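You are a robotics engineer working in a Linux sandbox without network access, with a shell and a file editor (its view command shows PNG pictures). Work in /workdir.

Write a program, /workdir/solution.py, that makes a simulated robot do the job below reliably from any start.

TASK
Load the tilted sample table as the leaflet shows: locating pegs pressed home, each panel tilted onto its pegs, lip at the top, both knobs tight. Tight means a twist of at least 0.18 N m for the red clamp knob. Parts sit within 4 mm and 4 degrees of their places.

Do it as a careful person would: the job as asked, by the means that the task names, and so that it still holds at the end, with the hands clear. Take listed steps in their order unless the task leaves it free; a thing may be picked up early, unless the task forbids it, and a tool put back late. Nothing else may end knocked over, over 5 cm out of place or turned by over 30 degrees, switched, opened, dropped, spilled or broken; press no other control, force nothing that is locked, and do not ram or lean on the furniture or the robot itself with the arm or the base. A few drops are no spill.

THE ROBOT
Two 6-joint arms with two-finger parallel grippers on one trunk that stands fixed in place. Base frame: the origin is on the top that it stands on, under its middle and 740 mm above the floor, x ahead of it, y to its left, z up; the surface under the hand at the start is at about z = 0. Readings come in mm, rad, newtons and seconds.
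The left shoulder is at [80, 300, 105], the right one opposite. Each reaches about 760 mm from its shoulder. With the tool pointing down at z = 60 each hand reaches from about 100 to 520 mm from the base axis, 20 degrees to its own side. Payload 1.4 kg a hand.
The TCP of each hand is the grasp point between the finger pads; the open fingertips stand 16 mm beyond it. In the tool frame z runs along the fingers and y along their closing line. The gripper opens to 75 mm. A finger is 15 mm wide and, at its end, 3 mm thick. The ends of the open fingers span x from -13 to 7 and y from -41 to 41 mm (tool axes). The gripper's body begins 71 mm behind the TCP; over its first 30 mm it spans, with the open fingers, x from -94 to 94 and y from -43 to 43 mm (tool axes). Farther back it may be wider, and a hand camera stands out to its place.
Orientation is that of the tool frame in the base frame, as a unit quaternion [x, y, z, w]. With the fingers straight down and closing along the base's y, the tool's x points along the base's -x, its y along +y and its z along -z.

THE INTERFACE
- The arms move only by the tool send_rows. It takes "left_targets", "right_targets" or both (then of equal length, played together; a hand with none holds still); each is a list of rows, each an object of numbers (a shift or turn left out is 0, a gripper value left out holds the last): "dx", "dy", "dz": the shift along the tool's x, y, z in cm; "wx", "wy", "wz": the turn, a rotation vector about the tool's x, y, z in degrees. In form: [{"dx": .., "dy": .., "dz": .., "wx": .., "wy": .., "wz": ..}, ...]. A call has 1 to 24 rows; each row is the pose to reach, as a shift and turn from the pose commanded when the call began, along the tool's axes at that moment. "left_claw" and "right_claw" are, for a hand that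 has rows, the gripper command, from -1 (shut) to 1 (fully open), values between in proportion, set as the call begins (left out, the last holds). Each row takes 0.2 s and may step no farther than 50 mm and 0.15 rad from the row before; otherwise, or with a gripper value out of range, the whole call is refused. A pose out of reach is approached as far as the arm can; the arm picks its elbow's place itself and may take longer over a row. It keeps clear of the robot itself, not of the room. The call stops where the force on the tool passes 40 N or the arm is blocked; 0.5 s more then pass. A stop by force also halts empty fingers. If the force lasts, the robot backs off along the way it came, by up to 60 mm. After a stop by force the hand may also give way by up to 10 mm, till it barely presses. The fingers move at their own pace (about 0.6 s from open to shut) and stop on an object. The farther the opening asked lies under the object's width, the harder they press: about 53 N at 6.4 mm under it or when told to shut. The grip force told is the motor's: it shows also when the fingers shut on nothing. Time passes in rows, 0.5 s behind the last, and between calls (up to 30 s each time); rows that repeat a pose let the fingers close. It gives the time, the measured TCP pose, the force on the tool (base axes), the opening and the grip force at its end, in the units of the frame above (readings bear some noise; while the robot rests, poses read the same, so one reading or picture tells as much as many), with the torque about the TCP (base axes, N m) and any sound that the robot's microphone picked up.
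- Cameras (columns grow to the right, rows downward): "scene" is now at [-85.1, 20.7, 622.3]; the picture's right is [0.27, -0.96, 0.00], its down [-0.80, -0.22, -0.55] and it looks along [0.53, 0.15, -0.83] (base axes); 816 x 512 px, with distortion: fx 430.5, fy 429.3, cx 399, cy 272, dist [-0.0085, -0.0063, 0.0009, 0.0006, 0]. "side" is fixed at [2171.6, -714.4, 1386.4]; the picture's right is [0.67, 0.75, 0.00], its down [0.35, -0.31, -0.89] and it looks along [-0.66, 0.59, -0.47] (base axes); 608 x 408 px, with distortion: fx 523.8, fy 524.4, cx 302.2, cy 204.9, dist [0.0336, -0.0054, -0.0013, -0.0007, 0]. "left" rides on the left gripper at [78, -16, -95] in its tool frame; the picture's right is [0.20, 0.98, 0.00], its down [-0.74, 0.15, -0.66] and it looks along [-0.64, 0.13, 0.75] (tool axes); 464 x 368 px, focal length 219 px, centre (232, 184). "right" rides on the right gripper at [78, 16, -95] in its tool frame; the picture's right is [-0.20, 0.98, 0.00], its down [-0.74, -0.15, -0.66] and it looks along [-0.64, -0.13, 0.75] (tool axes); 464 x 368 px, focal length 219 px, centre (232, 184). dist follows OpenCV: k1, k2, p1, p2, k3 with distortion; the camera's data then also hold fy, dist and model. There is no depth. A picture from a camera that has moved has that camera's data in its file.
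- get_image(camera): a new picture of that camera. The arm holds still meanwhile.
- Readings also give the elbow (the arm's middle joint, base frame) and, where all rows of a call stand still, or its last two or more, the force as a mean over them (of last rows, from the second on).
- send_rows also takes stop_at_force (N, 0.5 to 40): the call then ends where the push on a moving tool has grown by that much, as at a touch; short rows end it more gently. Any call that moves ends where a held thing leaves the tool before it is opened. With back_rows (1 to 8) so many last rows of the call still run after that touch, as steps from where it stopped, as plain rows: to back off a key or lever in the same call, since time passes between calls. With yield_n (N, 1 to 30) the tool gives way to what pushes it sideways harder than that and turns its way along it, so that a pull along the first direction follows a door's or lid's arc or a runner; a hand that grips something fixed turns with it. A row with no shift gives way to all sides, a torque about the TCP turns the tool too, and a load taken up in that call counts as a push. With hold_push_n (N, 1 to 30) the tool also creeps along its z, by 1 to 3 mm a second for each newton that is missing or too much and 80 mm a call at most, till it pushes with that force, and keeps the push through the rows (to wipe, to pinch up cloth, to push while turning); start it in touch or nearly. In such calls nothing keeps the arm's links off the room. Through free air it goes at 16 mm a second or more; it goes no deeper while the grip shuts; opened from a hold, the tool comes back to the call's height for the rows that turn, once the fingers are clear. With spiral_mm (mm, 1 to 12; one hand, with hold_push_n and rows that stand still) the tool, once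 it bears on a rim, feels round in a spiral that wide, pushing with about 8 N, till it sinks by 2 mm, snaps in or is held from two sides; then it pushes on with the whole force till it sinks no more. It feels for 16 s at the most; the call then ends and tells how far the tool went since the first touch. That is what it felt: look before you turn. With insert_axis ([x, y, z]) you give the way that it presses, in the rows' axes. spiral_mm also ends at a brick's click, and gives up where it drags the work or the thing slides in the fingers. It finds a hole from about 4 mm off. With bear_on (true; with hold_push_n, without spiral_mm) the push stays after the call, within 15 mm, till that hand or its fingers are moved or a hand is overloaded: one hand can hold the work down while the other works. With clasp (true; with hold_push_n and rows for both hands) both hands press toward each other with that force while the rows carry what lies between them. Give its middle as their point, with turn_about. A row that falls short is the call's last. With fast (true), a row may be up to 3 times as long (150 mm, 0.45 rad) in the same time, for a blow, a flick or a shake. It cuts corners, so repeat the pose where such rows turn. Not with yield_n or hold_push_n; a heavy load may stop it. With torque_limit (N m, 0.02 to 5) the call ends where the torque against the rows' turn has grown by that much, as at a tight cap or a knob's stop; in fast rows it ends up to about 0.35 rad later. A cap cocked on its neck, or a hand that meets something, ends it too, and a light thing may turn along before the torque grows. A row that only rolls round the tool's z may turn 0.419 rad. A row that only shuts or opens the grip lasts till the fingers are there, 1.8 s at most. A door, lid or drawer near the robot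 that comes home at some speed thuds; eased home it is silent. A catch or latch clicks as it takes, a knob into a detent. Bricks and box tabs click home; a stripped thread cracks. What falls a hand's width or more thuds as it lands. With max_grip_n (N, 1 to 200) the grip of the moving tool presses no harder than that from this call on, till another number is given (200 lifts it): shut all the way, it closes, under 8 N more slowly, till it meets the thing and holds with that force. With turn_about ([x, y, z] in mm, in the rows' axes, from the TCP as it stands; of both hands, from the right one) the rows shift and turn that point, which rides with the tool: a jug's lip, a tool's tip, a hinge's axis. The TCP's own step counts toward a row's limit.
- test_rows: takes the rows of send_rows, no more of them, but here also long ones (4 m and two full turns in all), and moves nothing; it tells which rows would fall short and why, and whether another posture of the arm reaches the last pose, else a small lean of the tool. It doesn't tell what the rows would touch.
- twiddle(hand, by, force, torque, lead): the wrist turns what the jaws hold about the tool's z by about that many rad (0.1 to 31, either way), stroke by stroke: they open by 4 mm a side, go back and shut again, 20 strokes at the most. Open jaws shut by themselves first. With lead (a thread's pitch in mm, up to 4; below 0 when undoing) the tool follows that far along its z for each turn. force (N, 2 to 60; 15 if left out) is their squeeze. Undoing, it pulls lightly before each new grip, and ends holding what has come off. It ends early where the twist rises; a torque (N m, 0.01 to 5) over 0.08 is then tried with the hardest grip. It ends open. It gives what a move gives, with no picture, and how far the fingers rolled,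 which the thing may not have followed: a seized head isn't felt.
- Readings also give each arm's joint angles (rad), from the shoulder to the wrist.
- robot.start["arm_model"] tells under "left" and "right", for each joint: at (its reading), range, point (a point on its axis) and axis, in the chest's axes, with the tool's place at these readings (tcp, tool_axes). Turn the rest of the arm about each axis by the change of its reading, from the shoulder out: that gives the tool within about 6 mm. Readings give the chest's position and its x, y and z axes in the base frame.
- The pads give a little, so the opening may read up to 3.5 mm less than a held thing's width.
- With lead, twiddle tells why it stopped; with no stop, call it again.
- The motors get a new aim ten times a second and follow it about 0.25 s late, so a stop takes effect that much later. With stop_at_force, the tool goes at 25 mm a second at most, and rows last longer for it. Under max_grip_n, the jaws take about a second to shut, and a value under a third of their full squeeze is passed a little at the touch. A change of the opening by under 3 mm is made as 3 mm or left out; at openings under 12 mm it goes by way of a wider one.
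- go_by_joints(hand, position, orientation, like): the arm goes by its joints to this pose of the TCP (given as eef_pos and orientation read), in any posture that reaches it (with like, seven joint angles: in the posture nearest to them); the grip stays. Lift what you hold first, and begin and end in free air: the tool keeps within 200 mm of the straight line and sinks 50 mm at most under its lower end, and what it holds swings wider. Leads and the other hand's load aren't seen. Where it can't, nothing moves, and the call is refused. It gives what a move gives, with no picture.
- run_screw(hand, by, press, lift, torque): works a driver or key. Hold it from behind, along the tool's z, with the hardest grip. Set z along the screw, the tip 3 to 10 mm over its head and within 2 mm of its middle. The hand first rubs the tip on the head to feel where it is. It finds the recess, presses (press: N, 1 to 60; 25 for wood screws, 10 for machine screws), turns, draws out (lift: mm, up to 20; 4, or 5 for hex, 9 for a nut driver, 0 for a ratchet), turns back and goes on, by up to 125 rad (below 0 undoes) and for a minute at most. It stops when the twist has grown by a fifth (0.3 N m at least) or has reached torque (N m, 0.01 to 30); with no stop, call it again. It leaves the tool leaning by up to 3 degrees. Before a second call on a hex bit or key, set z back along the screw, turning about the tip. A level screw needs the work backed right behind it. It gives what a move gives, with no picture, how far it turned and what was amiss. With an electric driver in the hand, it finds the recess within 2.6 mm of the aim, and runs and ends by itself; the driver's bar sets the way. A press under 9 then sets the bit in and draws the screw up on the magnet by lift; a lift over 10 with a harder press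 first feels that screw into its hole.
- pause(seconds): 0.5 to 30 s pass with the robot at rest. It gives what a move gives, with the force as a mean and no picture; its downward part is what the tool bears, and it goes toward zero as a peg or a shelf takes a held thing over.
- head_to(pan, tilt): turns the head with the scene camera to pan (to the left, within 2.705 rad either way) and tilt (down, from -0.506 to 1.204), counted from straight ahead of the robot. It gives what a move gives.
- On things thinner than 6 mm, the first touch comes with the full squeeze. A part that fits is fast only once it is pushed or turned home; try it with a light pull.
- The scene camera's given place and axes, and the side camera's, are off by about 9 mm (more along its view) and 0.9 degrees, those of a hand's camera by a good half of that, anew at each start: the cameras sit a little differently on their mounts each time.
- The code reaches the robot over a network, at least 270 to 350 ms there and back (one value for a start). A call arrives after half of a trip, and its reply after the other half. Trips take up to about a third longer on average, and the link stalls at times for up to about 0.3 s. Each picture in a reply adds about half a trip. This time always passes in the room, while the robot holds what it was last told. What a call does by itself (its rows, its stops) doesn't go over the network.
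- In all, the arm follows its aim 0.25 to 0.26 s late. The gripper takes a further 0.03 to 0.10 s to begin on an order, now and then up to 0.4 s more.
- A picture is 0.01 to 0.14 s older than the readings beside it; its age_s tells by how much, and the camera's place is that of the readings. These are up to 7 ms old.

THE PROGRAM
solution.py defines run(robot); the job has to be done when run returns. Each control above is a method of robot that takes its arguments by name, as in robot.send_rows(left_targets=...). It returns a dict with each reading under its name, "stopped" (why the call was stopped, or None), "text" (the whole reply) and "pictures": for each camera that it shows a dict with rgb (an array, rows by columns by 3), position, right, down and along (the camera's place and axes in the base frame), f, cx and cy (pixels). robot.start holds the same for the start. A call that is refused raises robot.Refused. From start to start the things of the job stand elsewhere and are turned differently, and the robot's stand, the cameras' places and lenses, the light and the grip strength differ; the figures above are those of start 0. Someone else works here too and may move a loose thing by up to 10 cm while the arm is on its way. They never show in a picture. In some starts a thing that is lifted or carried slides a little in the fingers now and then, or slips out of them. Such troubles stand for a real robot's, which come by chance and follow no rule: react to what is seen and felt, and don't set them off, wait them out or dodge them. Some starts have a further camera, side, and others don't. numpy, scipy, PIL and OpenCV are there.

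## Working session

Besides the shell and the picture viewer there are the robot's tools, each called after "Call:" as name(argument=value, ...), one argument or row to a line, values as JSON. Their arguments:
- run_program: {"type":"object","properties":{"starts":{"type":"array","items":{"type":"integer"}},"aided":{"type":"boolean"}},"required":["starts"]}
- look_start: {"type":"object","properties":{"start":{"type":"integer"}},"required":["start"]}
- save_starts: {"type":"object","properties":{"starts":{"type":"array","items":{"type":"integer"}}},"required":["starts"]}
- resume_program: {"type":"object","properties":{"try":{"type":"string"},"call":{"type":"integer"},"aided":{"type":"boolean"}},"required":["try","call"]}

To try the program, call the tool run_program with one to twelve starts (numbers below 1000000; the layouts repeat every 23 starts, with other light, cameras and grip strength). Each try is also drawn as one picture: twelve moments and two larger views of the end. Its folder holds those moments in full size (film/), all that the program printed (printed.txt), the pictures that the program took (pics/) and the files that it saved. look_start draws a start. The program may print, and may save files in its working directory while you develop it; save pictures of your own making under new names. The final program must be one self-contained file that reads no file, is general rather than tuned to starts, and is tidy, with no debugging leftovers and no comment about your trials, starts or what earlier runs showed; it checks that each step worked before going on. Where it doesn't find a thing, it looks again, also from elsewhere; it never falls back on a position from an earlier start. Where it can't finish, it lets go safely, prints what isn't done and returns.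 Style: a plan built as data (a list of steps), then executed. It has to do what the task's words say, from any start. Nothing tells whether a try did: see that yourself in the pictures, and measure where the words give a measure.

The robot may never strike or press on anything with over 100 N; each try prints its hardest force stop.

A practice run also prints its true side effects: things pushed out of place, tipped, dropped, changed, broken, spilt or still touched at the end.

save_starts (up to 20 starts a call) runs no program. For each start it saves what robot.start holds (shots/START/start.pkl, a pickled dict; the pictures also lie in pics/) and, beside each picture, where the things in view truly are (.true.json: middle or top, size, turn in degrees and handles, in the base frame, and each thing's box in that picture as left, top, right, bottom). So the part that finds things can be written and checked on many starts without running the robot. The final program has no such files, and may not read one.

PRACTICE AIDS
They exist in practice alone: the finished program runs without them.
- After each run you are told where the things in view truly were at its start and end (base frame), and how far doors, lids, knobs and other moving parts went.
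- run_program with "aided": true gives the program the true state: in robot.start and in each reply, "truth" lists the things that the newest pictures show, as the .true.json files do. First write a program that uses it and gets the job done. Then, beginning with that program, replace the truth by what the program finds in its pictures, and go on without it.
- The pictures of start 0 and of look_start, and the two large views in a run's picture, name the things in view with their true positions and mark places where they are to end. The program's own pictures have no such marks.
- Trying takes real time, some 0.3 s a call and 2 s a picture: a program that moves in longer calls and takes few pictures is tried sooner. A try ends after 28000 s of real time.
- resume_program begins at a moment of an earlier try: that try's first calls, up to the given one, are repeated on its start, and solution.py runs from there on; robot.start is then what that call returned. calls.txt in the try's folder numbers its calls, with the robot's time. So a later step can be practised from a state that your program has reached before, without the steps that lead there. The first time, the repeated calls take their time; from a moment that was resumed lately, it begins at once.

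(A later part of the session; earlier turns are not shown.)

```bash
cd /workdir && cat src/a_geometry.py src/b_robot.py
```

```text
"""Load the tilted sample table: six locating pegs, three panels, two clamp knobs.

Lengths are in mm and angles in rad. A pose is a 4 x 4 matrix in the base frame.
The job is the list PLAN at the end of the file; run() works through it.
"""
import itertools
from dataclasses import dataclass, replace

import cv2
import numpy as np
from numpy.linalg import inv, norm
from scipy.optimize import least_squares
from scipy.sparse.csgraph import dijkstra
from scipy.spatial.transform import Rotation

X, Y, Z = 0, 1, 2
DEG = np.pi / 180


class Setback(Exception):
    """A step did not work out; it may be tried again."""


# ---------------------------------------------------------------- geometry

def shift(x=0.0, y=0.0, z=0.0):
    x, y, z = np.broadcast_arrays(x, y, z)
    pose = np.tile(np.eye(4), x.shape + (1, 1))
    pose[..., :3, 3] = np.stack([x, y, z], -1)
    return pose


def turn(axis, angle):
    pose = np.tile(np.eye(4), np.shape(angle) + (1, 1))
    i, j = (axis + 1) % 3, (axis + 2) % 3
    pose[..., i, i] = pose[..., j, j] = np.cos(angle)
    pose[..., j, i] = np.sin(angle)
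    pose[..., i, j] = -np.sin(angle)
    return pose


def frame(rotation, position):
    pose = shift(*position)
    pose[:3, :3] = rotation
    return pose


def from_vector(vector):
    """The pose of a shift and a rotation vector."""
    return frame(cv2.Rodrigues(np.array(vector[3:], float))[0], vector[:3])


def to_vector(pose):
    return np.r_[pose[:3, 3], Rotation.from_matrix(pose[:3, :3]).as_rotvec()]


def carry(pose, points):
    """Points, given in the frame of a pose, in the frame outside it."""
    points = np.asarray(points, float)
    if points.ndim == 1:
        return pose[..., :3, :3] @ points + pose[..., :3, 3]
    return points @ np.swapaxes(pose[..., :3, :3], -1, -2) + pose[..., None, :3, 3]


def place(pose):
    return pose[..., :3, 3]


def unit(vector):
    return vector / (norm(vector, axis=-1, keepdims=True) + 1e-12)


def between(start, end, share):
    """The pose that lies a share of the straight way from start to end."""
    return start @ from_vector(to_vector(inv(start) @ end) * share)


def pointing(yaw, pitch, roll=0.0):
    """A tool whose fingers lean from straight down by pitch, toward the bearing yaw."""
    return turn(Z, yaw) @ turn(Y, np.pi - pitch) @ turn(Z, roll)


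def grid(*ranges):
    """All combinations of the values, as one flat array for each range."""
    return [values.ravel() for values in np.meshgrid(*ranges, indexing='ij')]


def circle(radius, z=0.0, count=24):
    angle = np.arange(count) * 2 * np.pi / count
    return np.c_[radius * np.cos(angle), radius * np.sin(angle), np.full(count, float(z))]


def corners(low, high):
    return np.array(list(itertools.product(*zip(low, high))), float)


def box(pose, low, high):
    """An obstacle: the way into its own frame and its half sizes."""
    low, high = np.array(low, float), np.array(high, float)
    return inv(pose @ shift(*(low + high) / 2)), (high - low) / 2


def box_distance(obstacle, points):
    inward, half = obstacle
    beyond = np.abs(points @ inward[:3, :3].T + inward[:3, 3]) - half
    return norm(np.maximum(beyond, 0), axis=-1) + np.minimum(beyond.max(-1), 0)


def balls(start, end, radius, count):
    return np.c_[np.linspace(start, end, count), np.full(count, radius)]


def ball_gap(several, single):
    """For each of several sets of balls, the gap to one other set, up to 60 mm."""
    (centres, radii), (theirs, sizes) = several, single
    near = np.all((theirs > centres.min((0, 1)) - 165) & (theirs < centres.max((0, 1)) + 165), -1)
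    squares = (centres ** 2).sum(-1)[..., None] + (theirs[near] ** 2).sum(-1) - 2 * centres @ theirs[near].T
    return (np.sqrt(np.abs(squares)) - radii[:, None] - sizes[near]).min((1, 2), initial=60)


# ---------------------------------------------------------------- the arms

SIDE = {'left': -1, 'right': 1}
LOWEST = np.array([-2.583, -1.535, 0.035, -1.535, 0.035, -2.059])
HIGHEST = np.array([3.019, 2.059, 3.054, 1.535, 3.106, 2.059])
SHOULDER = np.array([20.0, 0, 105])
UPPER_ARM = 264.0
FOREARM = np.array([-60.0, 0, 245])
WRIST = 74.0
TOOL = np.array([44.0, 0, 166.3])
FINGERTIP = 16.0
FULL_OPENING = 75.0
STICTION = np.array([4.5, 9, 10, 7.5, 8.5, 7]) / 1000    # how far each joint trails its command
STIFFNESS = np.array([80, 80, 80, 10, 10, 10])          # in N m per rad
# What a joint's reading lacks, in mrad: a fixed part, a part per N m of load, and its play.
USUAL_ERRORS = np.array([[0, 7, -6, 20, 3, 0], [0, 0.55, 0.9, 2.5, 10.5, 0], [-2.6, -0.25, 0.15, -0.2, -0.65, -0.6]]) / 1000
ERROR_DOUBT = np.array([[12, 7, 10, 42, 32, 45], [0.1, 0.4, 0.9, 2.5, 2.5, 0.1], [0.5, 0.3, 0.3, 0.3, 0.5, 0.4]]) / 1000
# How the arm's foot stands off its nominal place, as a shift and a rotation vector.
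USUAL_STAND = np.array([5, -1, -3.5, 0, -0.018, 0])
STAND_DOUBT = np.array([12, 3.5, 2.5, 0.005, 0.006, 1e-4])
JOINT_COST = np.array([1.0, 1.0, 0.8, 0.5, 0.4, 0.3])
ROW_SHIFT, ROW_TURN, ROWS = 36.0, 0.115, 24
ROW_KEYS = ('dx', 'dy', 'dz', 'wx', 'wy', 'wz')
ROOM = 20.0    # clearance on the way from one place to another


def foot(hand):
    return np.array([60.0, -300.0 * SIDE[hand], 0])


def links(hand, joints):
    """The frames of upper arm, forearm, wrist and tool."""
    side, q = SIDE[hand], np.moveaxis(joints, -1, 0)
    upper = shift(*foot(hand)) @ turn(Z, side * q[0]) @ shift(*SHOULDER) @ turn(Y, q[1])
    fore = upper @ shift(z=UPPER_ARM) @ turn(Y, q[2])
    wrist = fore @ shift(*FOREARM) @ turn(Y, q[3])
    tool = (wrist @ shift(z=WRIST) @ turn(X, side * (q[4] - np.pi / 2))
            @ turn(Z, side * q[5]) @ shift(*TOOL))
    return upper, fore, wrist, tool


def tool_pose(hand, joints):
    return links(hand, joints)[3]


def solve_joints(hand, pose):
    """The joint angles for a tool pose, elbow up; NaN where it lies too far."""
    side = SIDE[hand]
    x, y, z = np.moveaxis(carry(pose, -TOOL) - foot(hand), -1, 0)
    bearing = np.arctan2(y, x)
    local = turn(Z, -bearing) @ pose
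    pitch = np.arctan2(local[..., 0, 2], local[..., 2, 2]) % (2 * np.pi)
    out = np.hypot(x, y) - SHOULDER[X] - WRIST * np.sin(pitch)
    up = z - SHOULDER[Z] - WRIST * np.cos(pitch)
    fore = norm(FOREARM)
    cosine = (out ** 2 + up ** 2 - UPPER_ARM ** 2 - fore ** 2) / (2 * UPPER_ARM * fore)
    bend = np.arccos(np.where(np.abs(cosine) <= 1, cosine, np.nan))
    lift = np.arctan2(out, up) - np.arctan2(fore * np.sin(bend), UPPER_ARM + fore * np.cos(bend))
    elbow = bend + np.arctan2(-FOREARM[X], FOREARM[Z])
    return np.stack([side * bearing, lift, elbow, pitch - lift - elbow,
                     np.pi / 2 - side * np.arcsin(np.clip(local[..., 1, 2], -1, 1)),
                     side * np.arctan2(local[..., 1, 0], local[..., 1, 1])], -1)


def weight_torque(hand, joints):
    """Roughly what the arm's own weight asks of each joint, in N m."""
    upper, fore, wrist, tool = links(hand, joints)
    masses = [(1.5, carry(upper, [0, 0, UPPER_ARM / 2])), (1.0, carry(fore, FOREARM / 2)),
              (0.9, carry(wrist, [-25, 0, WRIST])), (0.8, carry(tool, [-40, 0, -85]))]
    hinges = [(place(link), link[..., :3, Y]) for link in (upper, fore, wrist)]
    hinges.append((carry(wrist, [0, 0, WRIST]), SIDE[hand] * wrist[..., :3, X]))
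    torque = np.zeros(np.shape(joints))
    for k, (point, axis) in enumerate(hinges):
        for mass, centre in masses[k:]:
            lever = centre - point
            torque[..., k + 1] += mass * 9.81e-3 * (lever[..., X] * axis[..., Y] - lever[..., Y] * axis[..., X])
    return torque


def row_lengths(poses):
    """The steps from each pose to the next, counted in rows."""
    turns = Rotation.from_matrix((inv(poses[:-1]) @ poses[1:])[:, :3, :3]).magnitude()
    return np.maximum(norm(np.diff(place(poses), axis=0), axis=-1) / ROW_SHIFT, turns / ROW_TURN)


def finger_balls(opening):
    """Balls (x, y, z, radius) that fill the fingers, in the tool frame."""
    parts = []
    for side, (back, count) in itertools.product((-1, 1), ((1.5, 3), (8, 3), (16, 4), (26, 4), (38, 5), (52, 5))):
        radius = 1.5 + 0.17 * back
        y, z = side * (opening / 2 + radius), FINGERTIP - back
        parts.append(balls([6 - radius, y, z], [-6 - back + 1.4 * radius, y, z], radius, count))
    return np.vstack(parts)


def body_balls(hand):
    """Balls that fill the gripper's body and its camera."""
    parts = [balls([-74, side * 24, -80], [-13, side * 24, -80], 21, 3) for side in (-1, 1)]
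    parts += [balls([-86, side * 38, -57], [-2, side * 38, -57], 9, 5) for side in (-1, 1)]
    parts.append(balls([-44, 0, -120], [-44, 0, -165], 35, 2))
    parts.append(balls([20, 8 * SIDE[hand], -112], [55, 12 * SIDE[hand], -110], 13, 2))
    return np.vstack(parts + [[86, 16 * SIDE[hand], -105, 22]])


LINK_BALLS = (balls([0, 0, 0], [0, 0, UPPER_ARM], 52, 5),
              balls([-60, 0, 0], [-60, 0, 220], 42, 5),
              np.array([[0, 0, 0, 42], [-55, 0, WRIST, 44], [0, 0, WRIST, 40]], float))


class Arm:
    """One arm: where it truly is, what it would touch, and how to move it."""

    def __init__(self, cell, hand):
        self.cell, self.hand = cell, hand
        self.aim = self.read_joints()     # the joint command that stands
        self.heading = np.zeros(6)        # the way each joint went last
        self.errors = USUAL_ERRORS
        self.stand = USUAL_STAND
        self.told_mount = inv(self.read_pose()) @ camera_pose(cell.reading['pictures'][hand])
        self.mount = self.told_mount
        self.sightings = []               # of the table
        self.seen_tcp = None              # where its camera sees the TCP
        self.held = None                  # a thing, with its pose in the tool frame
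        self.mishaps = []                 # the tool poses of grasps that did not work out

    def read(self, name):
        return self.cell.reading[f'{self.hand}_{name}']

    def read_pose(self):
        return frame(Rotation.from_quat(self.read('orientation')).as_matrix(), self.read('eef_pos'))

    def read_joints(self):
        return np.delete(self.read('joint angles'), 2)

    def width(self):
        return float(self.read('gripper_width'))

    def leeway(self, joints):
        """How far postures are from the joints' limits, a stretched elbow, a folded wrist and a wrist over the foot."""
        told = joints - self.errors[0]
        low = np.maximum(LOWEST, [-2.2, -1.2, 0.55, -9, 0.35, -9])
        high = np.minimum(HIGHEST, [2.2, 9, 2.85, 9, 2.8, 9])
        pitches = np.cumsum(told[..., 1:4], -1) + [0, np.arctan2(FOREARM[X], FOREARM[Z]), 0]
        out = SHOULDER[X] + np.sin(pitches) @ [UPPER_ARM, norm(FOREARM), WRIST]
        return np.nan_to_num(np.minimum(np.minimum(told - low, high - told).min(-1), (out - 60) / 200), nan=-1.0)

    def slack(self):
        return np.clip(self.aim - self.read_joints(), -STICTION, STICTION)

    def misreading(self, joints, heading):
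        offset, give, play = self.errors
        return offset + give * weight_torque(self.hand, joints) + play * heading

    def joints(self):
        return self.read_joints() + self.misreading(self.read_joints(), self.heading)

    def base(self):
        return shift(*foot(self.hand)) @ from_vector(self.stand) @ shift(*-foot(self.hand))

    def pose(self, joints=None):
        return self.base() @ tool_pose(self.hand, self.joints() if joints is None else joints)

    def solve(self, pose):
        return solve_joints(self.hand, inv(self.base()) @ pose)

    def shape(self, joints, opening=None, snug=0.0, bare=False):
        """The centres and radii of the balls that fill the arm, from the shoulder out.

        Fingers and load, whose places are known best, count as thinner by snug.
        """
        tip = [finger_balls(self.width() if opening is None else opening)]
        tip += [self.held.balls()] if self.held and not bare else []
        groups = LINK_BALLS + (np.vstack([body_balls(self.hand), np.vstack(tip) - [0, 0, 0, snug]]),)
        centres = [carry(self.base() @ link, group[:, :3]) for link, group in zip(links(self.hand, joints), groups)]
        return np.concatenate(centres, -2), np.concatenate([group[:, 3] for group in groups])

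    def clearance(self, joints, ignore=(), **outfit):
        """For each posture, the gap to the nearest obstacle, up to 60 mm."""
        centres, radii = self.shape(np.atleast_2d(joints), **outfit)
        upper, outer = len(LINK_BALLS[0]), sum(map(len, LINK_BALLS[:2]))
        gap = np.minimum((centres[..., Z] - radii).min(-1), 60)
        middle, sweep = centres.mean(0), norm(np.ptp(centres, axis=0), axis=-1)
        for name, obstacle in self.cell.obstacles():
            if name not in ignore and name != self.hand:
                near = box_distance(obstacle, middle) < 60 + radii + sweep
                if near.any():
                    gap = np.minimum(gap, (box_distance(obstacle, centres[:, near]) - radii[near]).min(-1))
        own = np.concatenate([centres[:, :upper], np.tile(foot(self.hand) + [0, 0, 45], (len(centres), 1, 1))], 1)
        apart = norm(centres[:, outer:, None] - own[:, None], axis=-1) - radii[outer:, None] - 55
        gap = np.minimum(gap, apart.min((1, 2)))
        other = self.cell.other(self)
        if other not in ignore:
            gap = np.minimum(gap, ball_gap((centres, radii), other.shape(other.joints())))
        return gap

    def route(self, goal, opening=None):
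        """Postures that lead clear of everything from here to the goal."""
        ends = np.array([self.joints(), goal])
        end_gaps = self.clearance(ends, opening=opening)

        def is_free(a, b):
            way = np.linspace(a, b, 3 + int(norm((b - a) * JOINT_COST) / 0.025))
            near_ends = end_gaps - 1.5 + 40 * norm((way[:, None] - ends) * JOINT_COST, axis=-1)
            return np.all(self.clearance(way, opening=opening) >= np.minimum(near_ends.min(1), ROOM))

        if is_free(*ends):
            return [goal]
        raised = self.solve(np.array([move for pose in self.pose(ends) for far in (30, 70, 120)
                                      for move in (shift(z=far) @ pose, pose @ shift(z=-far))]))
        for spread in (0.15, 0.3, 0.6):
            share = self.cell.chance.uniform(size=(70, 1))
            drawn = (ends[0] + share * (ends[1] - ends[0]) + spread * np.array([0, -1, 0, 0, 0, 0])
                     + spread * self.cell.chance.normal(size=(70, 6)))
            nodes = np.vstack([raised, drawn])
            nodes = nodes[self.leeway(nodes) > 0.03]
            nodes = np.vstack([ends, nodes[self.clearance(nodes, opening=opening) > min(ROOM, end_gaps.min() + 10)]])
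            length = norm((nodes[:, None] - nodes) * JOINT_COST, axis=-1) + 0.1
            checked = set()
            for _ in range(150):
                before = dijkstra(length, indices=0, return_predecessors=True)[1]
                if before[1] < 0:
                    break
                chain = [1]
                while chain[0] != 0:
                    chain.insert(0, before[chain[0]])
                for edge in zip(chain, chain[1:]):
                    if edge not in checked and not is_free(*nodes[list(edge)]):
                        length[edge] = length[edge[::-1]] = 0
                        break
                    checked.add(edge)
                else:
                    return list(nodes[chain[1:]])
        raise Setback(f'no free way for the {self.hand} arm')

    def send(self, aims, opening=None, heading=None, learn=0.25, **options):
        """One call whose rows are the given joint commands, with more between where they lie far apart."""
        aims = np.clip(aims, LOWEST + 0.01, HIGHEST - 0.01)
        way = np.array([self.aim, *aims])
        if np.isnan(way).any():
            raise Setback(f'out of reach for the {self.hand} arm')
        parts = np.ceil(row_lengths(tool_pose(self.hand, way)) / (3.5 if options.get('fast') else 1.2) + 1e-9).astype(int)
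        way = np.vstack([np.linspace(a, b, count + 1)[1:] for a, b, count in zip(way, way[1:], parts)])
        steps = np.array([to_vector(pose) for pose in inv(tool_pose(self.hand, self.aim)) @ tool_pose(self.hand, way)])
        rows = [dict(zip(ROW_KEYS, step.tolist())) for step in steps / [10, 10, 10, DEG, DEG, DEG]]
        if opening is not None:
            options[f'{self.hand}_claw'] = float(np.clip(2 * opening / FULL_OPENING - 1, -1, 1))
        before = self.read_joints()
        reply = self.cell.call('send_rows', **{f'{self.hand}_targets': rows}, **options)
        if 'out of reach' in reply['text']:
            reply['stopped'] = reply['stopped'] or 'out of reach'
        after = self.read_joints()
        moved = np.abs(after - before) > 0.0015
        self.heading = np.where(moved, np.sign(after - before) if heading is None else heading, self.heading)
        lead = aims[-1] - after
        usual = np.where(moved, self.heading * STICTION, np.clip(lead, -STICTION, STICTION))
        self.aim = after if reply['stopped'] else aims[-1] + learn * np.clip(usual - lead, -0.012, 0.012)
        return reply

    def follow(self, postures, opening=None, pace=1.0, **options):
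        """Move through true postures, easing in and out and leading each joint by its stiction."""
        way = np.array([self.joints()] + list(postures))
        way = np.vstack([way[:1]] + [np.linspace(a, b, 13)[1:] for a, b in zip(way, way[1:])])
        effort = np.maximum(row_lengths(self.pose(way)), np.abs(np.diff(way, axis=0)).max(-1) / 0.2)
        along = np.r_[0, np.cumsum(effort / pace + 1e-9)]
        calls = int(along[-1] / (ROWS - 4)) + 1
        count = int(np.ceil(along[-1] / calls)) + 2
        speed = np.minimum(np.minimum(np.arange(1, count + 1), np.arange(count, 0, -1)) / 3, 1)
        last = way[0]
        for call in range(calls):
            aims, heading, slack = [], self.heading, self.slack()
            for at in (call + np.cumsum(speed) / speed.sum()) * along[-1] / calls:
                posture = np.array([np.interp(at, along, column) for column in way.T])
                slack = np.clip(slack + 12 * (posture - last), -STICTION, STICTION)
                heading = np.where(np.abs(slack) >= STICTION, np.sign(slack), heading)
                aims.append(posture - self.misreading(posture, heading) + slack)
                last = posture
            reply = self.send(aims, opening, heading, **options)
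            if reply['stopped']:
                break
        return reply

    def must(self, reply):
        if reply['stopped']:
            raise Setback(f"the {self.hand} arm was stopped: {reply['stopped']}")

    def go(self, goal, opening=None):
        """Move by a free route to a pose or posture."""
        goal = self.solve(goal) if np.ndim(goal) == 2 else goal
        if self.leeway(goal) < 0:
            raise Setback(f'out of reach for the {self.hand} arm')
        self.must(self.follow(self.route(goal, max(self.width(), opening or 0)), opening))
        if np.abs(self.aim - self.read_joints()).max() > 0.035:    # a stop may leave the robot's command off the one kept here
            self.aim = self.read_joints() + self.heading * STICTION
            self.must(self.follow([goal]))

    def line(self, goal, opening=None, pace=0.5, **options):
        """Move the tool straight to a pose."""
        start = self.pose()
        step = to_vector(inv(start) @ goal)
        count = 1 + int(norm(step[:3]) / 10 + norm(step[3:]) / 0.1)
        postures = self.solve(np.array([between(start, goal, k / count) for k in range(1, count + 1)]))
        if self.leeway(postures[-1]) < -0.03 or np.isnan(postures).any():
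            raise Setback(f'out of reach for the {self.hand} arm')
        return self.follow(postures, opening, pace, **options)

    def settle(self, goal, within=1.3, tries=3, depth=1.0, about=np.eye(4), lever=30):
        """Correct what the soft joints leave of the way to a pose in free air.

        A joint that has to turn back jumps a little, so as few as possible are moved.
        """
        weights, goal = np.array([1, 1, depth, lever, lever, lever]), goal @ about
        for _ in range(tries):
            back = inv(self.pose() @ about)
            miss = weights * to_vector(back @ goal)
            nudged = back @ self.pose(self.joints() + 1e-4 * np.eye(6)) @ about
            slopes = np.array([weights * to_vector(pose) for pose in nudged]).T / 1e-4
            choices = []
            for used in itertools.product((0, 1), repeat=6):
                part = slopes * used
                step = np.linalg.solve(part.T @ part + 400 * np.eye(6), part.T @ miss)
                jump = np.where(step * self.heading < 0, 0.003, 0.0012) * norm(part, axis=0)
                choices.append((norm(np.r_[miss - slopes @ step, jump]), step))
            left, step = min(choices, key=lambda choice: choice[0])
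            if norm(miss) < max(within, 1.15 * left):
                break
            heading = np.where(step != 0, np.sign(step), self.heading)
            step -= self.errors[2] * (heading - self.heading)
            lead = np.maximum(0.65 * STICTION, np.minimum(heading * (self.aim - self.read_joints()), 1.5 * STICTION))
            aim = np.where(step != 0, self.read_joints() + step + heading * lead, self.aim)
            self.must(self.send([(self.aim + aim) / 2, aim], heading=heading, learn=0))
        return norm(weights * to_vector(inv(self.pose() @ about) @ goal))

    def strain(self, forces, point):
        """The joint offsets at which the soft joints bear with forces on a point of the tool."""
        nudged = carry(self.pose(self.joints() + 1e-4 * np.eye(6)), point)
        return 10 * np.asarray(forces) @ (nudged - carry(self.pose(), point)).T / STIFFNESS

    def grip(self, opening, force=200):
        """Open or shut the fingers on the spot; gives their width."""
        self.send([self.aim] * 3, opening, learn=0, max_grip_n=force)
        return self.width()
```

```bash
cd /workdir && cat src/c_camera.py src/d_table.py
```

```text
# ---------------------------------------------------------------- the hand cameras

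MOUNT_DOUBT = np.array([4.5, 4.5, 4.5, 0.007, 0.007, 0.007])


def camera_pose(picture):
    u, _, v = np.linalg.svd(np.c_[picture['right'], picture['down'], picture['along']])
    return frame(u @ v, picture['position'])


def finger_outline(side, opening):
    """Points around one finger, in the tool frame."""
    profile = [(6, 16, 3), (-6, 16, 3), (8, 10, 4), (10, -45, 25), (10, -60, 27), (-55, -35, 20), (-92, -50, 25)]
    return np.array([(x, side * (opening / 2 + out), z) for x, z, thick in profile for out in (0, thick)])


@dataclass
class Edges:
    """Points on the outlines of a thing, each with the way its edge runs.

    Seen from the camera the thing lies to the left of that way. The contrast is
    1 where it is darker than what lies beside it, -1 where brighter, 0 where unknown.
    """
    points: np.ndarray
    runs: np.ndarray
    contrast: np.ndarray

    @staticmethod
    def join(parts):
        return Edges(*(np.concatenate([getattr(part, name) for part in parts])
                       for name in ('points', 'runs', 'contrast')))

    @staticmethod
    def line(start, end, count, contrast=0):
        start, end = np.asarray(start, float), np.asarray(end, float)
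        share = 0.08 + 0.84 * (np.arange(count)[:, None] + 0.5) / count
        return Edges(start + share * (end - start), np.tile(unit(end - start), (count, 1)), np.full(count, contrast))

    @staticmethod
    def rings(centres, radius, count, contrast=0):
        rim = circle(1, count=count)
        points = (np.asarray(centres, float)[:, None] + radius * rim).reshape(-1, 3)
        return Edges(points, np.tile(np.cross([0, 0, 1], rim), (len(centres), 1)), np.full(len(points), contrast))

    def only(self, keep):
        return Edges(self.points[keep], self.runs[keep], self.contrast[keep])


def finger_edges(eye):
    """The outline of the fully open fingers."""
    lines = [([-43, 0, -38], [-10, 0, 10], 14), ([4.4, 0.2, 16], [4.4, 1.2, 16], 2),
             ([7.1, 2, 14], [8.3, 6.3, -15.2], 8), ([8.3, 6.3, -15.2], [9.4, 21.8, -55], 12)]
    return Edges.join([Edges.line(*((np.array([start, end]) + [0, FULL_OPENING / 2, 0]) * [1, side, 1])[::-side], count, 1)
                       for side in (-1, 1) for start, end, count in lines])


@dataclass
class Fit:
    """A pose found from edges, how well they fix it, and how many of them agree."""
    pose: np.ndarray
    information: np.ndarray
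    agreeing: int
    share: float
    support: float = 0.0    # the agreeing edges, counted by their strength


class View:
    """One picture of a hand camera."""

    def __init__(self, arm):
        picture = arm.cell.robot.get_image(camera=arm.hand)['pictures'][arm.hand]
        self.arm, self.heading, self.opening = arm, arm.heading, arm.width()
        self.rgb = cv2.GaussianBlur(np.asarray(picture['rgb'], np.float32), (0, 0), 0.6)
        self.focal, self.centre = picture['f'], np.array([picture['cx'], picture['cy']])
        self.read = solve_joints(arm.hand, camera_pose(picture) @ inv(arm.told_mount))
        self.free = np.ones(self.rgb.shape[:2], np.uint8)
        for side in (-1, 1):
            self.cover(carry(self.tool(), finger_outline(side, self.opening)), 3 if arm.seen_tcp is not None else 6 if arm.sightings else 20)
        self.cover(carry(self.tool(), corners([-94, -60, -72], [9, 60, -58])), 6)

    def tool(self):
        return self.arm.pose(self.read + self.arm.misreading(self.read, self.heading))

    def camera(self):
        return self.tool() @ self.arm.mount

    def flatten(self, seen):
        return seen[..., :2] / np.maximum(seen[..., 2:], 1) * self.focal + self.centre

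    def project(self, points):
        return self.flatten(carry(inv(self.camera()), points))

    def rays(self, pixels):
        pixels = (np.asarray(pixels, float) - self.centre) / self.focal
        return np.concatenate([pixels, np.ones_like(pixels[..., :1])], -1) @ self.camera()[:3, :3].T

    def on_level(self, pixels, height):
        """Where the rays through pixels meet a level plane."""
        eye, rays = place(self.camera()), self.rays(pixels)
        return eye + rays * (height - eye[Z]) / np.minimum(rays[..., Z:], -1e-3)

    def silhouette(self, points, margin=0):
        """The mask of the convex body around points."""
        seen = carry(inv(self.camera()), points)
        mask = np.zeros(self.free.shape, np.uint8)
        if (seen[:, Z] > 5).sum() > 2:
            hull = cv2.convexHull(np.round(self.flatten(seen[seen[:, Z] > 5])).astype(np.int32))
            cv2.fillConvexPoly(mask, hull, 1)
            if margin:
                cv2.polylines(mask, [hull], True, 1, 2 * margin)
        return mask

    def cover(self, points, margin=3):
        self.free = self.free & (1 - self.silhouette(points, margin))

    def hide(self, thing, outer):
        """Leave out what a thing fills, whose pose is given in an outer frame."""
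        for part in BOXES[thing.kind]:
            self.cover(carry(outer @ thing.pose, corners(*part)), 2)

    def sample(self, image, pixels):
        return cv2.remap(image, pixels[..., 0].astype(np.float32), pixels[..., 1].astype(np.float32),
                         cv2.INTER_LINEAR, borderMode=cv2.BORDER_REPLICATE)

    def shows(self, pixels, free=None):
        free = self.free if free is None else free
        inside = np.all((pixels > 3) & (pixels < np.array(free.shape[::-1]) - 4), -1)
        column, row = np.moveaxis(np.where(inside[..., None], pixels, 0).astype(int), -1, 0)
        return inside & (free[row, column] > 0)

    def seek_edges(self, image, pixels, normals, contrast, reach):
        """Along each normal, the offset of the likeliest edge and its strength."""
        steps = np.arange(-reach - 1.5, reach + 1.6, 0.5)
        profile = np.atleast_3d(self.sample(image, pixels[:, None] + normals[:, None] * steps[:, None]))
        slope = (profile[:, 4:] + profile[:, 3:-1] - profile[:, 1:-3] - profile[:, :-4]) / 3
        steps, grey = steps[2:-2], slope.mean(-1)
        any_change = np.sqrt((slope ** 2).mean(-1) + 2 * ((slope - grey[..., None]) ** 2).mean(-1))
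        strength = np.where(contrast[:, None] == 0, any_change, grey * contrast[:, None])
        peak = (strength[:, 1:-1] >= strength[:, 2:]) & (strength[:, 1:-1] >= strength[:, :-2])
        merit = np.sqrt(np.maximum(strength, 0)) * np.exp(-0.5 * (steps / reach) ** 2)
        best, each = np.argmax(merit[:, 1:-1] * peak, 1) + 1, np.arange(len(pixels))
        before, at, after = (strength[each, best + k] for k in (-1, 0, 1))
        offset = steps[best] + 0.5 * np.clip(0.5 * (before - after) / np.minimum(before - 2 * at + after, -1e-3), -0.5, 0.5)
        return offset, np.where(peak[each, best - 1], at, 0)

    def fit(self, edges_of, pose, doubt, reaches=(6, 4, 3, 2, 2), image=None, free=None):
        """Move a pose, as far as its doubt allows, till the thing's edges lie on those in the picture."""
        image = self.rgb if image is None else image
        camera = self.camera()
        first = seen = inv(camera) @ pose
        prior = np.diag(1 / np.asarray(doubt, float) ** 2)
        for reach in reaches:
            edges = edges_of(place(inv(seen)))
            points = carry(seen, edges.points)
            edges = edges.only((points[:, Z] > 20) & self.shows(self.flatten(points), free))
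            if len(edges.points) < 6:
                return Fit(pose, np.zeros((6, 6)), 0, 0.0)
            pixels = self.flatten(carry(seen, edges.points))
            runs = unit(self.flatten(carry(seen, edges.points + 0.1 * edges.runs)) - pixels)
            normals = np.c_[-runs[:, 1], runs[:, 0]]
            offset, strength = self.seek_edges(image, pixels, normals, edges.contrast, reach)
            found = pixels + normals * offset[:, None]
            for _ in range(4):
                points = carry(seen, edges.points)
                misfit = ((found - self.flatten(points)) * normals).sum(-1)
                slope = np.c_[normals, -(normals * points[:, :2]).sum(-1) / points[:, Z]] * self.focal / points[:, Z:]
                slope = slope @ seen[:3, :3]
                slope = np.c_[slope, np.cross(edges.points, slope)]
                weight = (strength > 3) * np.clip(strength / 15, 0, 1) / (1 + (misfit / (0.25 * reach)) ** 2)
                information = slope.T @ (slope * weight[:, None])
                pull = slope.T @ (weight * misfit) - prior @ to_vector(inv(first) @ seen)
                seen = seen @ from_vector(np.linalg.solve(information + prior, pull))
        agree = (strength > 3) & (np.abs(misfit) < 1)
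        return Fit(camera @ seen, information, int(agree.sum()), float(agree.mean()),
                   float((np.clip(strength / 12, 0, 1) / (1 + (misfit / 0.6) ** 2)).sum()))


def viewpoint(arm, points, distance, toward, roll=None, aside=(0.0, 0.0), gap=30):
    """A free posture from which the camera sees the points, about along a direction."""
    points = np.atleast_2d(points)
    yaw, pitch, rolls, far = grid(np.arange(-180, 180, 15) * DEG, np.arange(0, 75, 7) * DEG,
                                  np.arange(-180, 180, 15) * DEG, distance * np.array([0.85, 1, 1.15]))
    tools = pointing(yaw, pitch, rolls)
    cameras = tools @ arm.mount
    sight = cameras[:, :3, :3] @ unit(np.array([aside[0], aside[1] - 0.45, 1]))
    astray = np.arccos(np.clip(sight @ unit(np.asarray(toward, float)), -1, 1))
    tools[:, :3, 3] = points.mean(0) - sight * far[:, None] - place(cameras)
    joints = arm.solve(tools)
    seen = carry(inv(tools @ arm.mount), points)
    across, down = np.moveaxis(seen[..., :2] / np.maximum(seen[..., 2:], 1), -1, 0)
    shown = (np.abs(across) < 0.97) & (down > -0.78) & (down < np.maximum(-0.15, 0.8 * np.abs(across) - 0.45))
    cost = (4 * astray + 3 * np.abs(np.log(far / distance)) - 5 * shown.mean(-1) + 0.3 * np.abs(joints[:, 4] - np.pi / 2)
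            + 0.15 * norm((joints - arm.joints()) * JOINT_COST, axis=-1) + 0.03 / np.maximum(arm.leeway(joints), 0.05))
    if roll is not None:
        cost += 1.2 * np.abs(joints[:, 5] - roll)
    return first_free(arm, joints, cost, gap)


def first_free(arm, joints, cost, gap, **options):
    """The cheapest of the postures that is within reach and keeps the gap."""
    order = np.flatnonzero(arm.leeway(joints) > 0.05)
    order = order[np.argsort(cost[order])]
    for start in range(0, min(len(order), 1200), 40):
        batch = joints[order[start:start + 40]]
        free = arm.clearance(batch, **options) >= gap
        if free.any():
            return batch[free.argmax()]
    raise Setback(f'no free posture for the {arm.hand} arm')


# ---------------------------------------------------------------- the sample table
# Its frame lies on the plate, in the middle of the row of holes: x runs along the row
# to the robot's right, y up the slope, z out of the plate.

TILT = 47.3 * DEG
ROW_HEIGHT = 63.0
SLOT_PITCH = 126.0
HOLES = np.array([-156.8, -94.9, -31, 31, 94.9, 156.8])
HOLE_RADIUS = 3.85
RAILS = SLOT_PITCH * np.array([-1.5, -0.5, 0.5, 1.5])
RAIL_SPANS = ((17.7, 60.2), (119.8, 158.0))
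RAIL_FOOT, RAIL_TOP, RAIL_HEIGHT = 5.5, 3.9, 5.5
PLATE = np.array([[-196.4, -18.1], [196.4, 176.2]])
STUDS = np.array([[-SLOT_PITCH / 2, 90], [SLOT_PITCH / 2, 90]])
STUD_RADIUS, STUD = 4.0, 10.0


def table_pose(x, y, yaw):
    return shift(x, y, ROW_HEIGHT) @ turn(Z, yaw - np.pi / 2) @ turn(X, TILT)


def table_edges(eye):
    parts = [Edges.rings(np.c_[HOLES, 0 * HOLES, 0 * HOLES], HOLE_RADIUS, 12, 1)]
    (left, low), (right, high) = PLATE
    outline = [(left, low, 0), (right, low, 0), (right, high, 0), (left, high, 0)]
    parts += [Edges.line(outline[k], outline[(k + 1) % 4], count) for k, count in enumerate((40, 16, 30, 16))]
    for x, (low, high) in itertools.product(RAILS, RAIL_SPANS):
        base, top = (np.array([(x - half, low, z), (x + half, low, z), (x + half, high, z), (x - half, high, z)])
                     for half, z in ((RAIL_FOOT, 0), (RAIL_TOP, RAIL_HEIGHT)))
        for k, count in enumerate((2, 6, 2, 6)):
            following = (k + 1) % 4
            flank_shows = np.cross(base[following] - base[k], top[k] - base[k]) @ (eye - base[k]) > 0
            rim = base if flank_shows and count == 6 else top
            parts.append(Edges.line(rim[k], rim[following], count, -1))
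    return Edges.join(parts)


def table_marks():
    """The holes, then the middles of the rails."""
    return np.array([(x, 0, 0) for x in HOLES] + [(x, np.mean(span), 0) for x in RAILS for span in RAIL_SPANS])


def spot_table(view, guess, reach):
    """A rough pose of the bare table, from the pattern of its dark holes and bright rails."""
    cell = 1.5
    xs, ys = np.arange(-410 - reach[0], 410 + reach[0], cell), np.arange(-70 - reach[1], 240 + reach[1], cell)
    pixels = view.project(carry(guess, np.dstack([*np.meshgrid(xs, ys), np.ones((len(ys), len(xs)))])))
    shown = view.shows(pixels)
    grey = cv2.GaussianBlur(np.log(view.sample(view.rgb.mean(-1), pixels) + 12), (0, 0), 1)
    closed = [cv2.morphologyEx(grey, cv2.MORPH_CLOSE, np.ones(shape)) for shape in ((1, 11), (11, 1))]
    holes = np.clip((np.minimum(*closed) - grey) / 0.5, 0, 1)
    rails = np.clip(cv2.blur(cv2.morphologyEx(grey, cv2.MORPH_TOPHAT, np.ones((1, 15))), (3, 17)) / 0.3, 0, 1)
    holes, rails = (cv2.GaussianBlur(cv2.dilate(marks * shown, np.ones((5, 5))), (0, 0), 1.5) for marks in (holes, rails))
    bare = cv2.blur(-(is_bench(view.sample(view.rgb, pixels)) & shown).astype(np.float32), (9, 9))
    points = table_marks()
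    marks = [(rails if y else holes, x, y) for x, y, _ in points]
    against = [(bare, x, y) for x in np.linspace(-170, 170, 5) for y in (10, 90)]
    against += [(-0.5 * rails, side * 2.5 * SLOT_PITCH, np.mean(span)) for side in (-1, 1) for span in RAIL_SPANS]
    columns, rows = (int(2 * span / cell) - 4 for span in reach)
    best = (-np.inf, None)
    sizes = 1 + np.linspace(-1, 1, 11) * (0.05 + reach[1] / 600)
    for angle, size, taller in zip(*grid(np.arange(-9, 9.1, 1.5) * DEG, sizes, [0.92, 0.96, 1, 1.04, 1.08])):
        warp, score = turn(Z, angle)[:2, :2] @ np.diag([size, size * taller]), 0
        for image, x, y in marks + against:
            column, row = np.round((warp @ [x, y] - reach - [xs[0], ys[0]]) / cell).astype(int)
            score = score + image[row:row + rows, column:column + columns]
        row, column = np.unravel_index(score.argmax(), score.shape)
        if score[row, column] > best[0]:
            best = (score[row, column], warp, np.array([column, row]) * cell - reach)
    found = view.project(carry(guess, np.c_[points[:, :2] @ best[1].T + best[2], points[:, 2]]))
    inward = inv(view.camera()) @ guess @ shift(*best[2])
    step = least_squares(lambda step: np.r_[(view.flatten(carry(inward @ from_vector(step), points)) - found).ravel(),
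                                            step[:3] / 50, step[3:] / 0.05],
                         np.zeros(6), x_scale=[1, 1, 1, 0.005, 0.005, 0.005]).x
    return view.camera() @ inward @ from_vector(step)


def is_bench(rgb):
    red, green, blue = np.moveaxis(rgb + 4, -1, 0)
    return (green ** 2 > 1.27 * red * blue) & (green > 1.08 * red) & (green > blue)


@dataclass
class Sighting:
    """The table as a camera saw it, with the readings of the moment."""
    read: np.ndarray
    heading: np.ndarray
    seen: np.ndarray
    weights: np.ndarray

    @staticmethod
    def of(view, fit):
        seen = inv(view.camera()) @ fit.pose
        scatter = inv(fit.information / 3 + np.diag([1e-4] * 3 + [1] * 3))
        lever = np.eye(6)
        lever[:3, 3:] = np.cross(np.eye(3), place(inv(seen)))
        scatter += lever @ np.diag([0.25] * 3 + [0.0012] * 3) ** 2 @ lever.T
        return Sighting(view.read, view.heading, seen, np.linalg.cholesky(inv(scatter)).T)


def calibrate(cell, afresh=False):
    """Fit the table's place and the errors of the arms and their cameras to all sightings; gives the misfits."""
    arms = [arm for arm in cell.arms if arm.sightings]
    scale = np.r_[ERROR_DOUBT.ravel(), STAND_DOUBT, MOUNT_DOUBT]

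    def adopt(values):
        cell.table_place = values[:3] * [100, 100, 0.1]
        for arm, own in zip(arms, values[3:].reshape(len(arms), -1) * scale):
            arm.errors = USUAL_ERRORS + own[:18].reshape(3, 6)
            arm.stand = USUAL_STAND + own[18:24]
            arm.mount = arm.told_mount @ from_vector(own[24:])

    def misfits(arm):
        read, heading, seen, weights = (np.array([getattr(each, name) for each in arm.sightings])
                                        for name in ('read', 'heading', 'seen', 'weights'))
        off = inv(arm.pose(read + arm.misreading(read, heading)) @ arm.mount @ seen) @ cell.table()
        off = np.c_[place(off), Rotation.from_matrix(off[:, :3, :3]).as_rotvec()]
        return np.einsum('nij,nj->ni', weights, off)

    def residuals(values):
        adopt(values)
        tamed = [off / (1 + (off ** 2).sum(-1, keepdims=True) / 60) ** 0.4 for off in map(misfits, arms)]
        fingers = [carry(arm.mount, arm.seen_tcp) / [0.25, 0.15, 0.3] for arm in arms if arm.seen_tcp is not None]
        return np.concatenate([np.concatenate(tamed).ravel(), *fingers, values[2:]])

    present = np.concatenate([np.r_[(arm.errors - USUAL_ERRORS).ravel(), arm.stand - USUAL_STAND,
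                                    to_vector(inv(arm.told_mount) @ arm.mount)] / scale for arm in arms])
    starts = [np.r_[cell.table_place / [100, 100, 0.1], share * present] for share in ((1, 0) if afresh else (1,))]
    adopt(min((least_squares(residuals, start, max_nfev=25) for start in starts), key=lambda result: result.cost).x)
    return {arm: norm(misfits(arm), axis=-1) for arm in arms}
```

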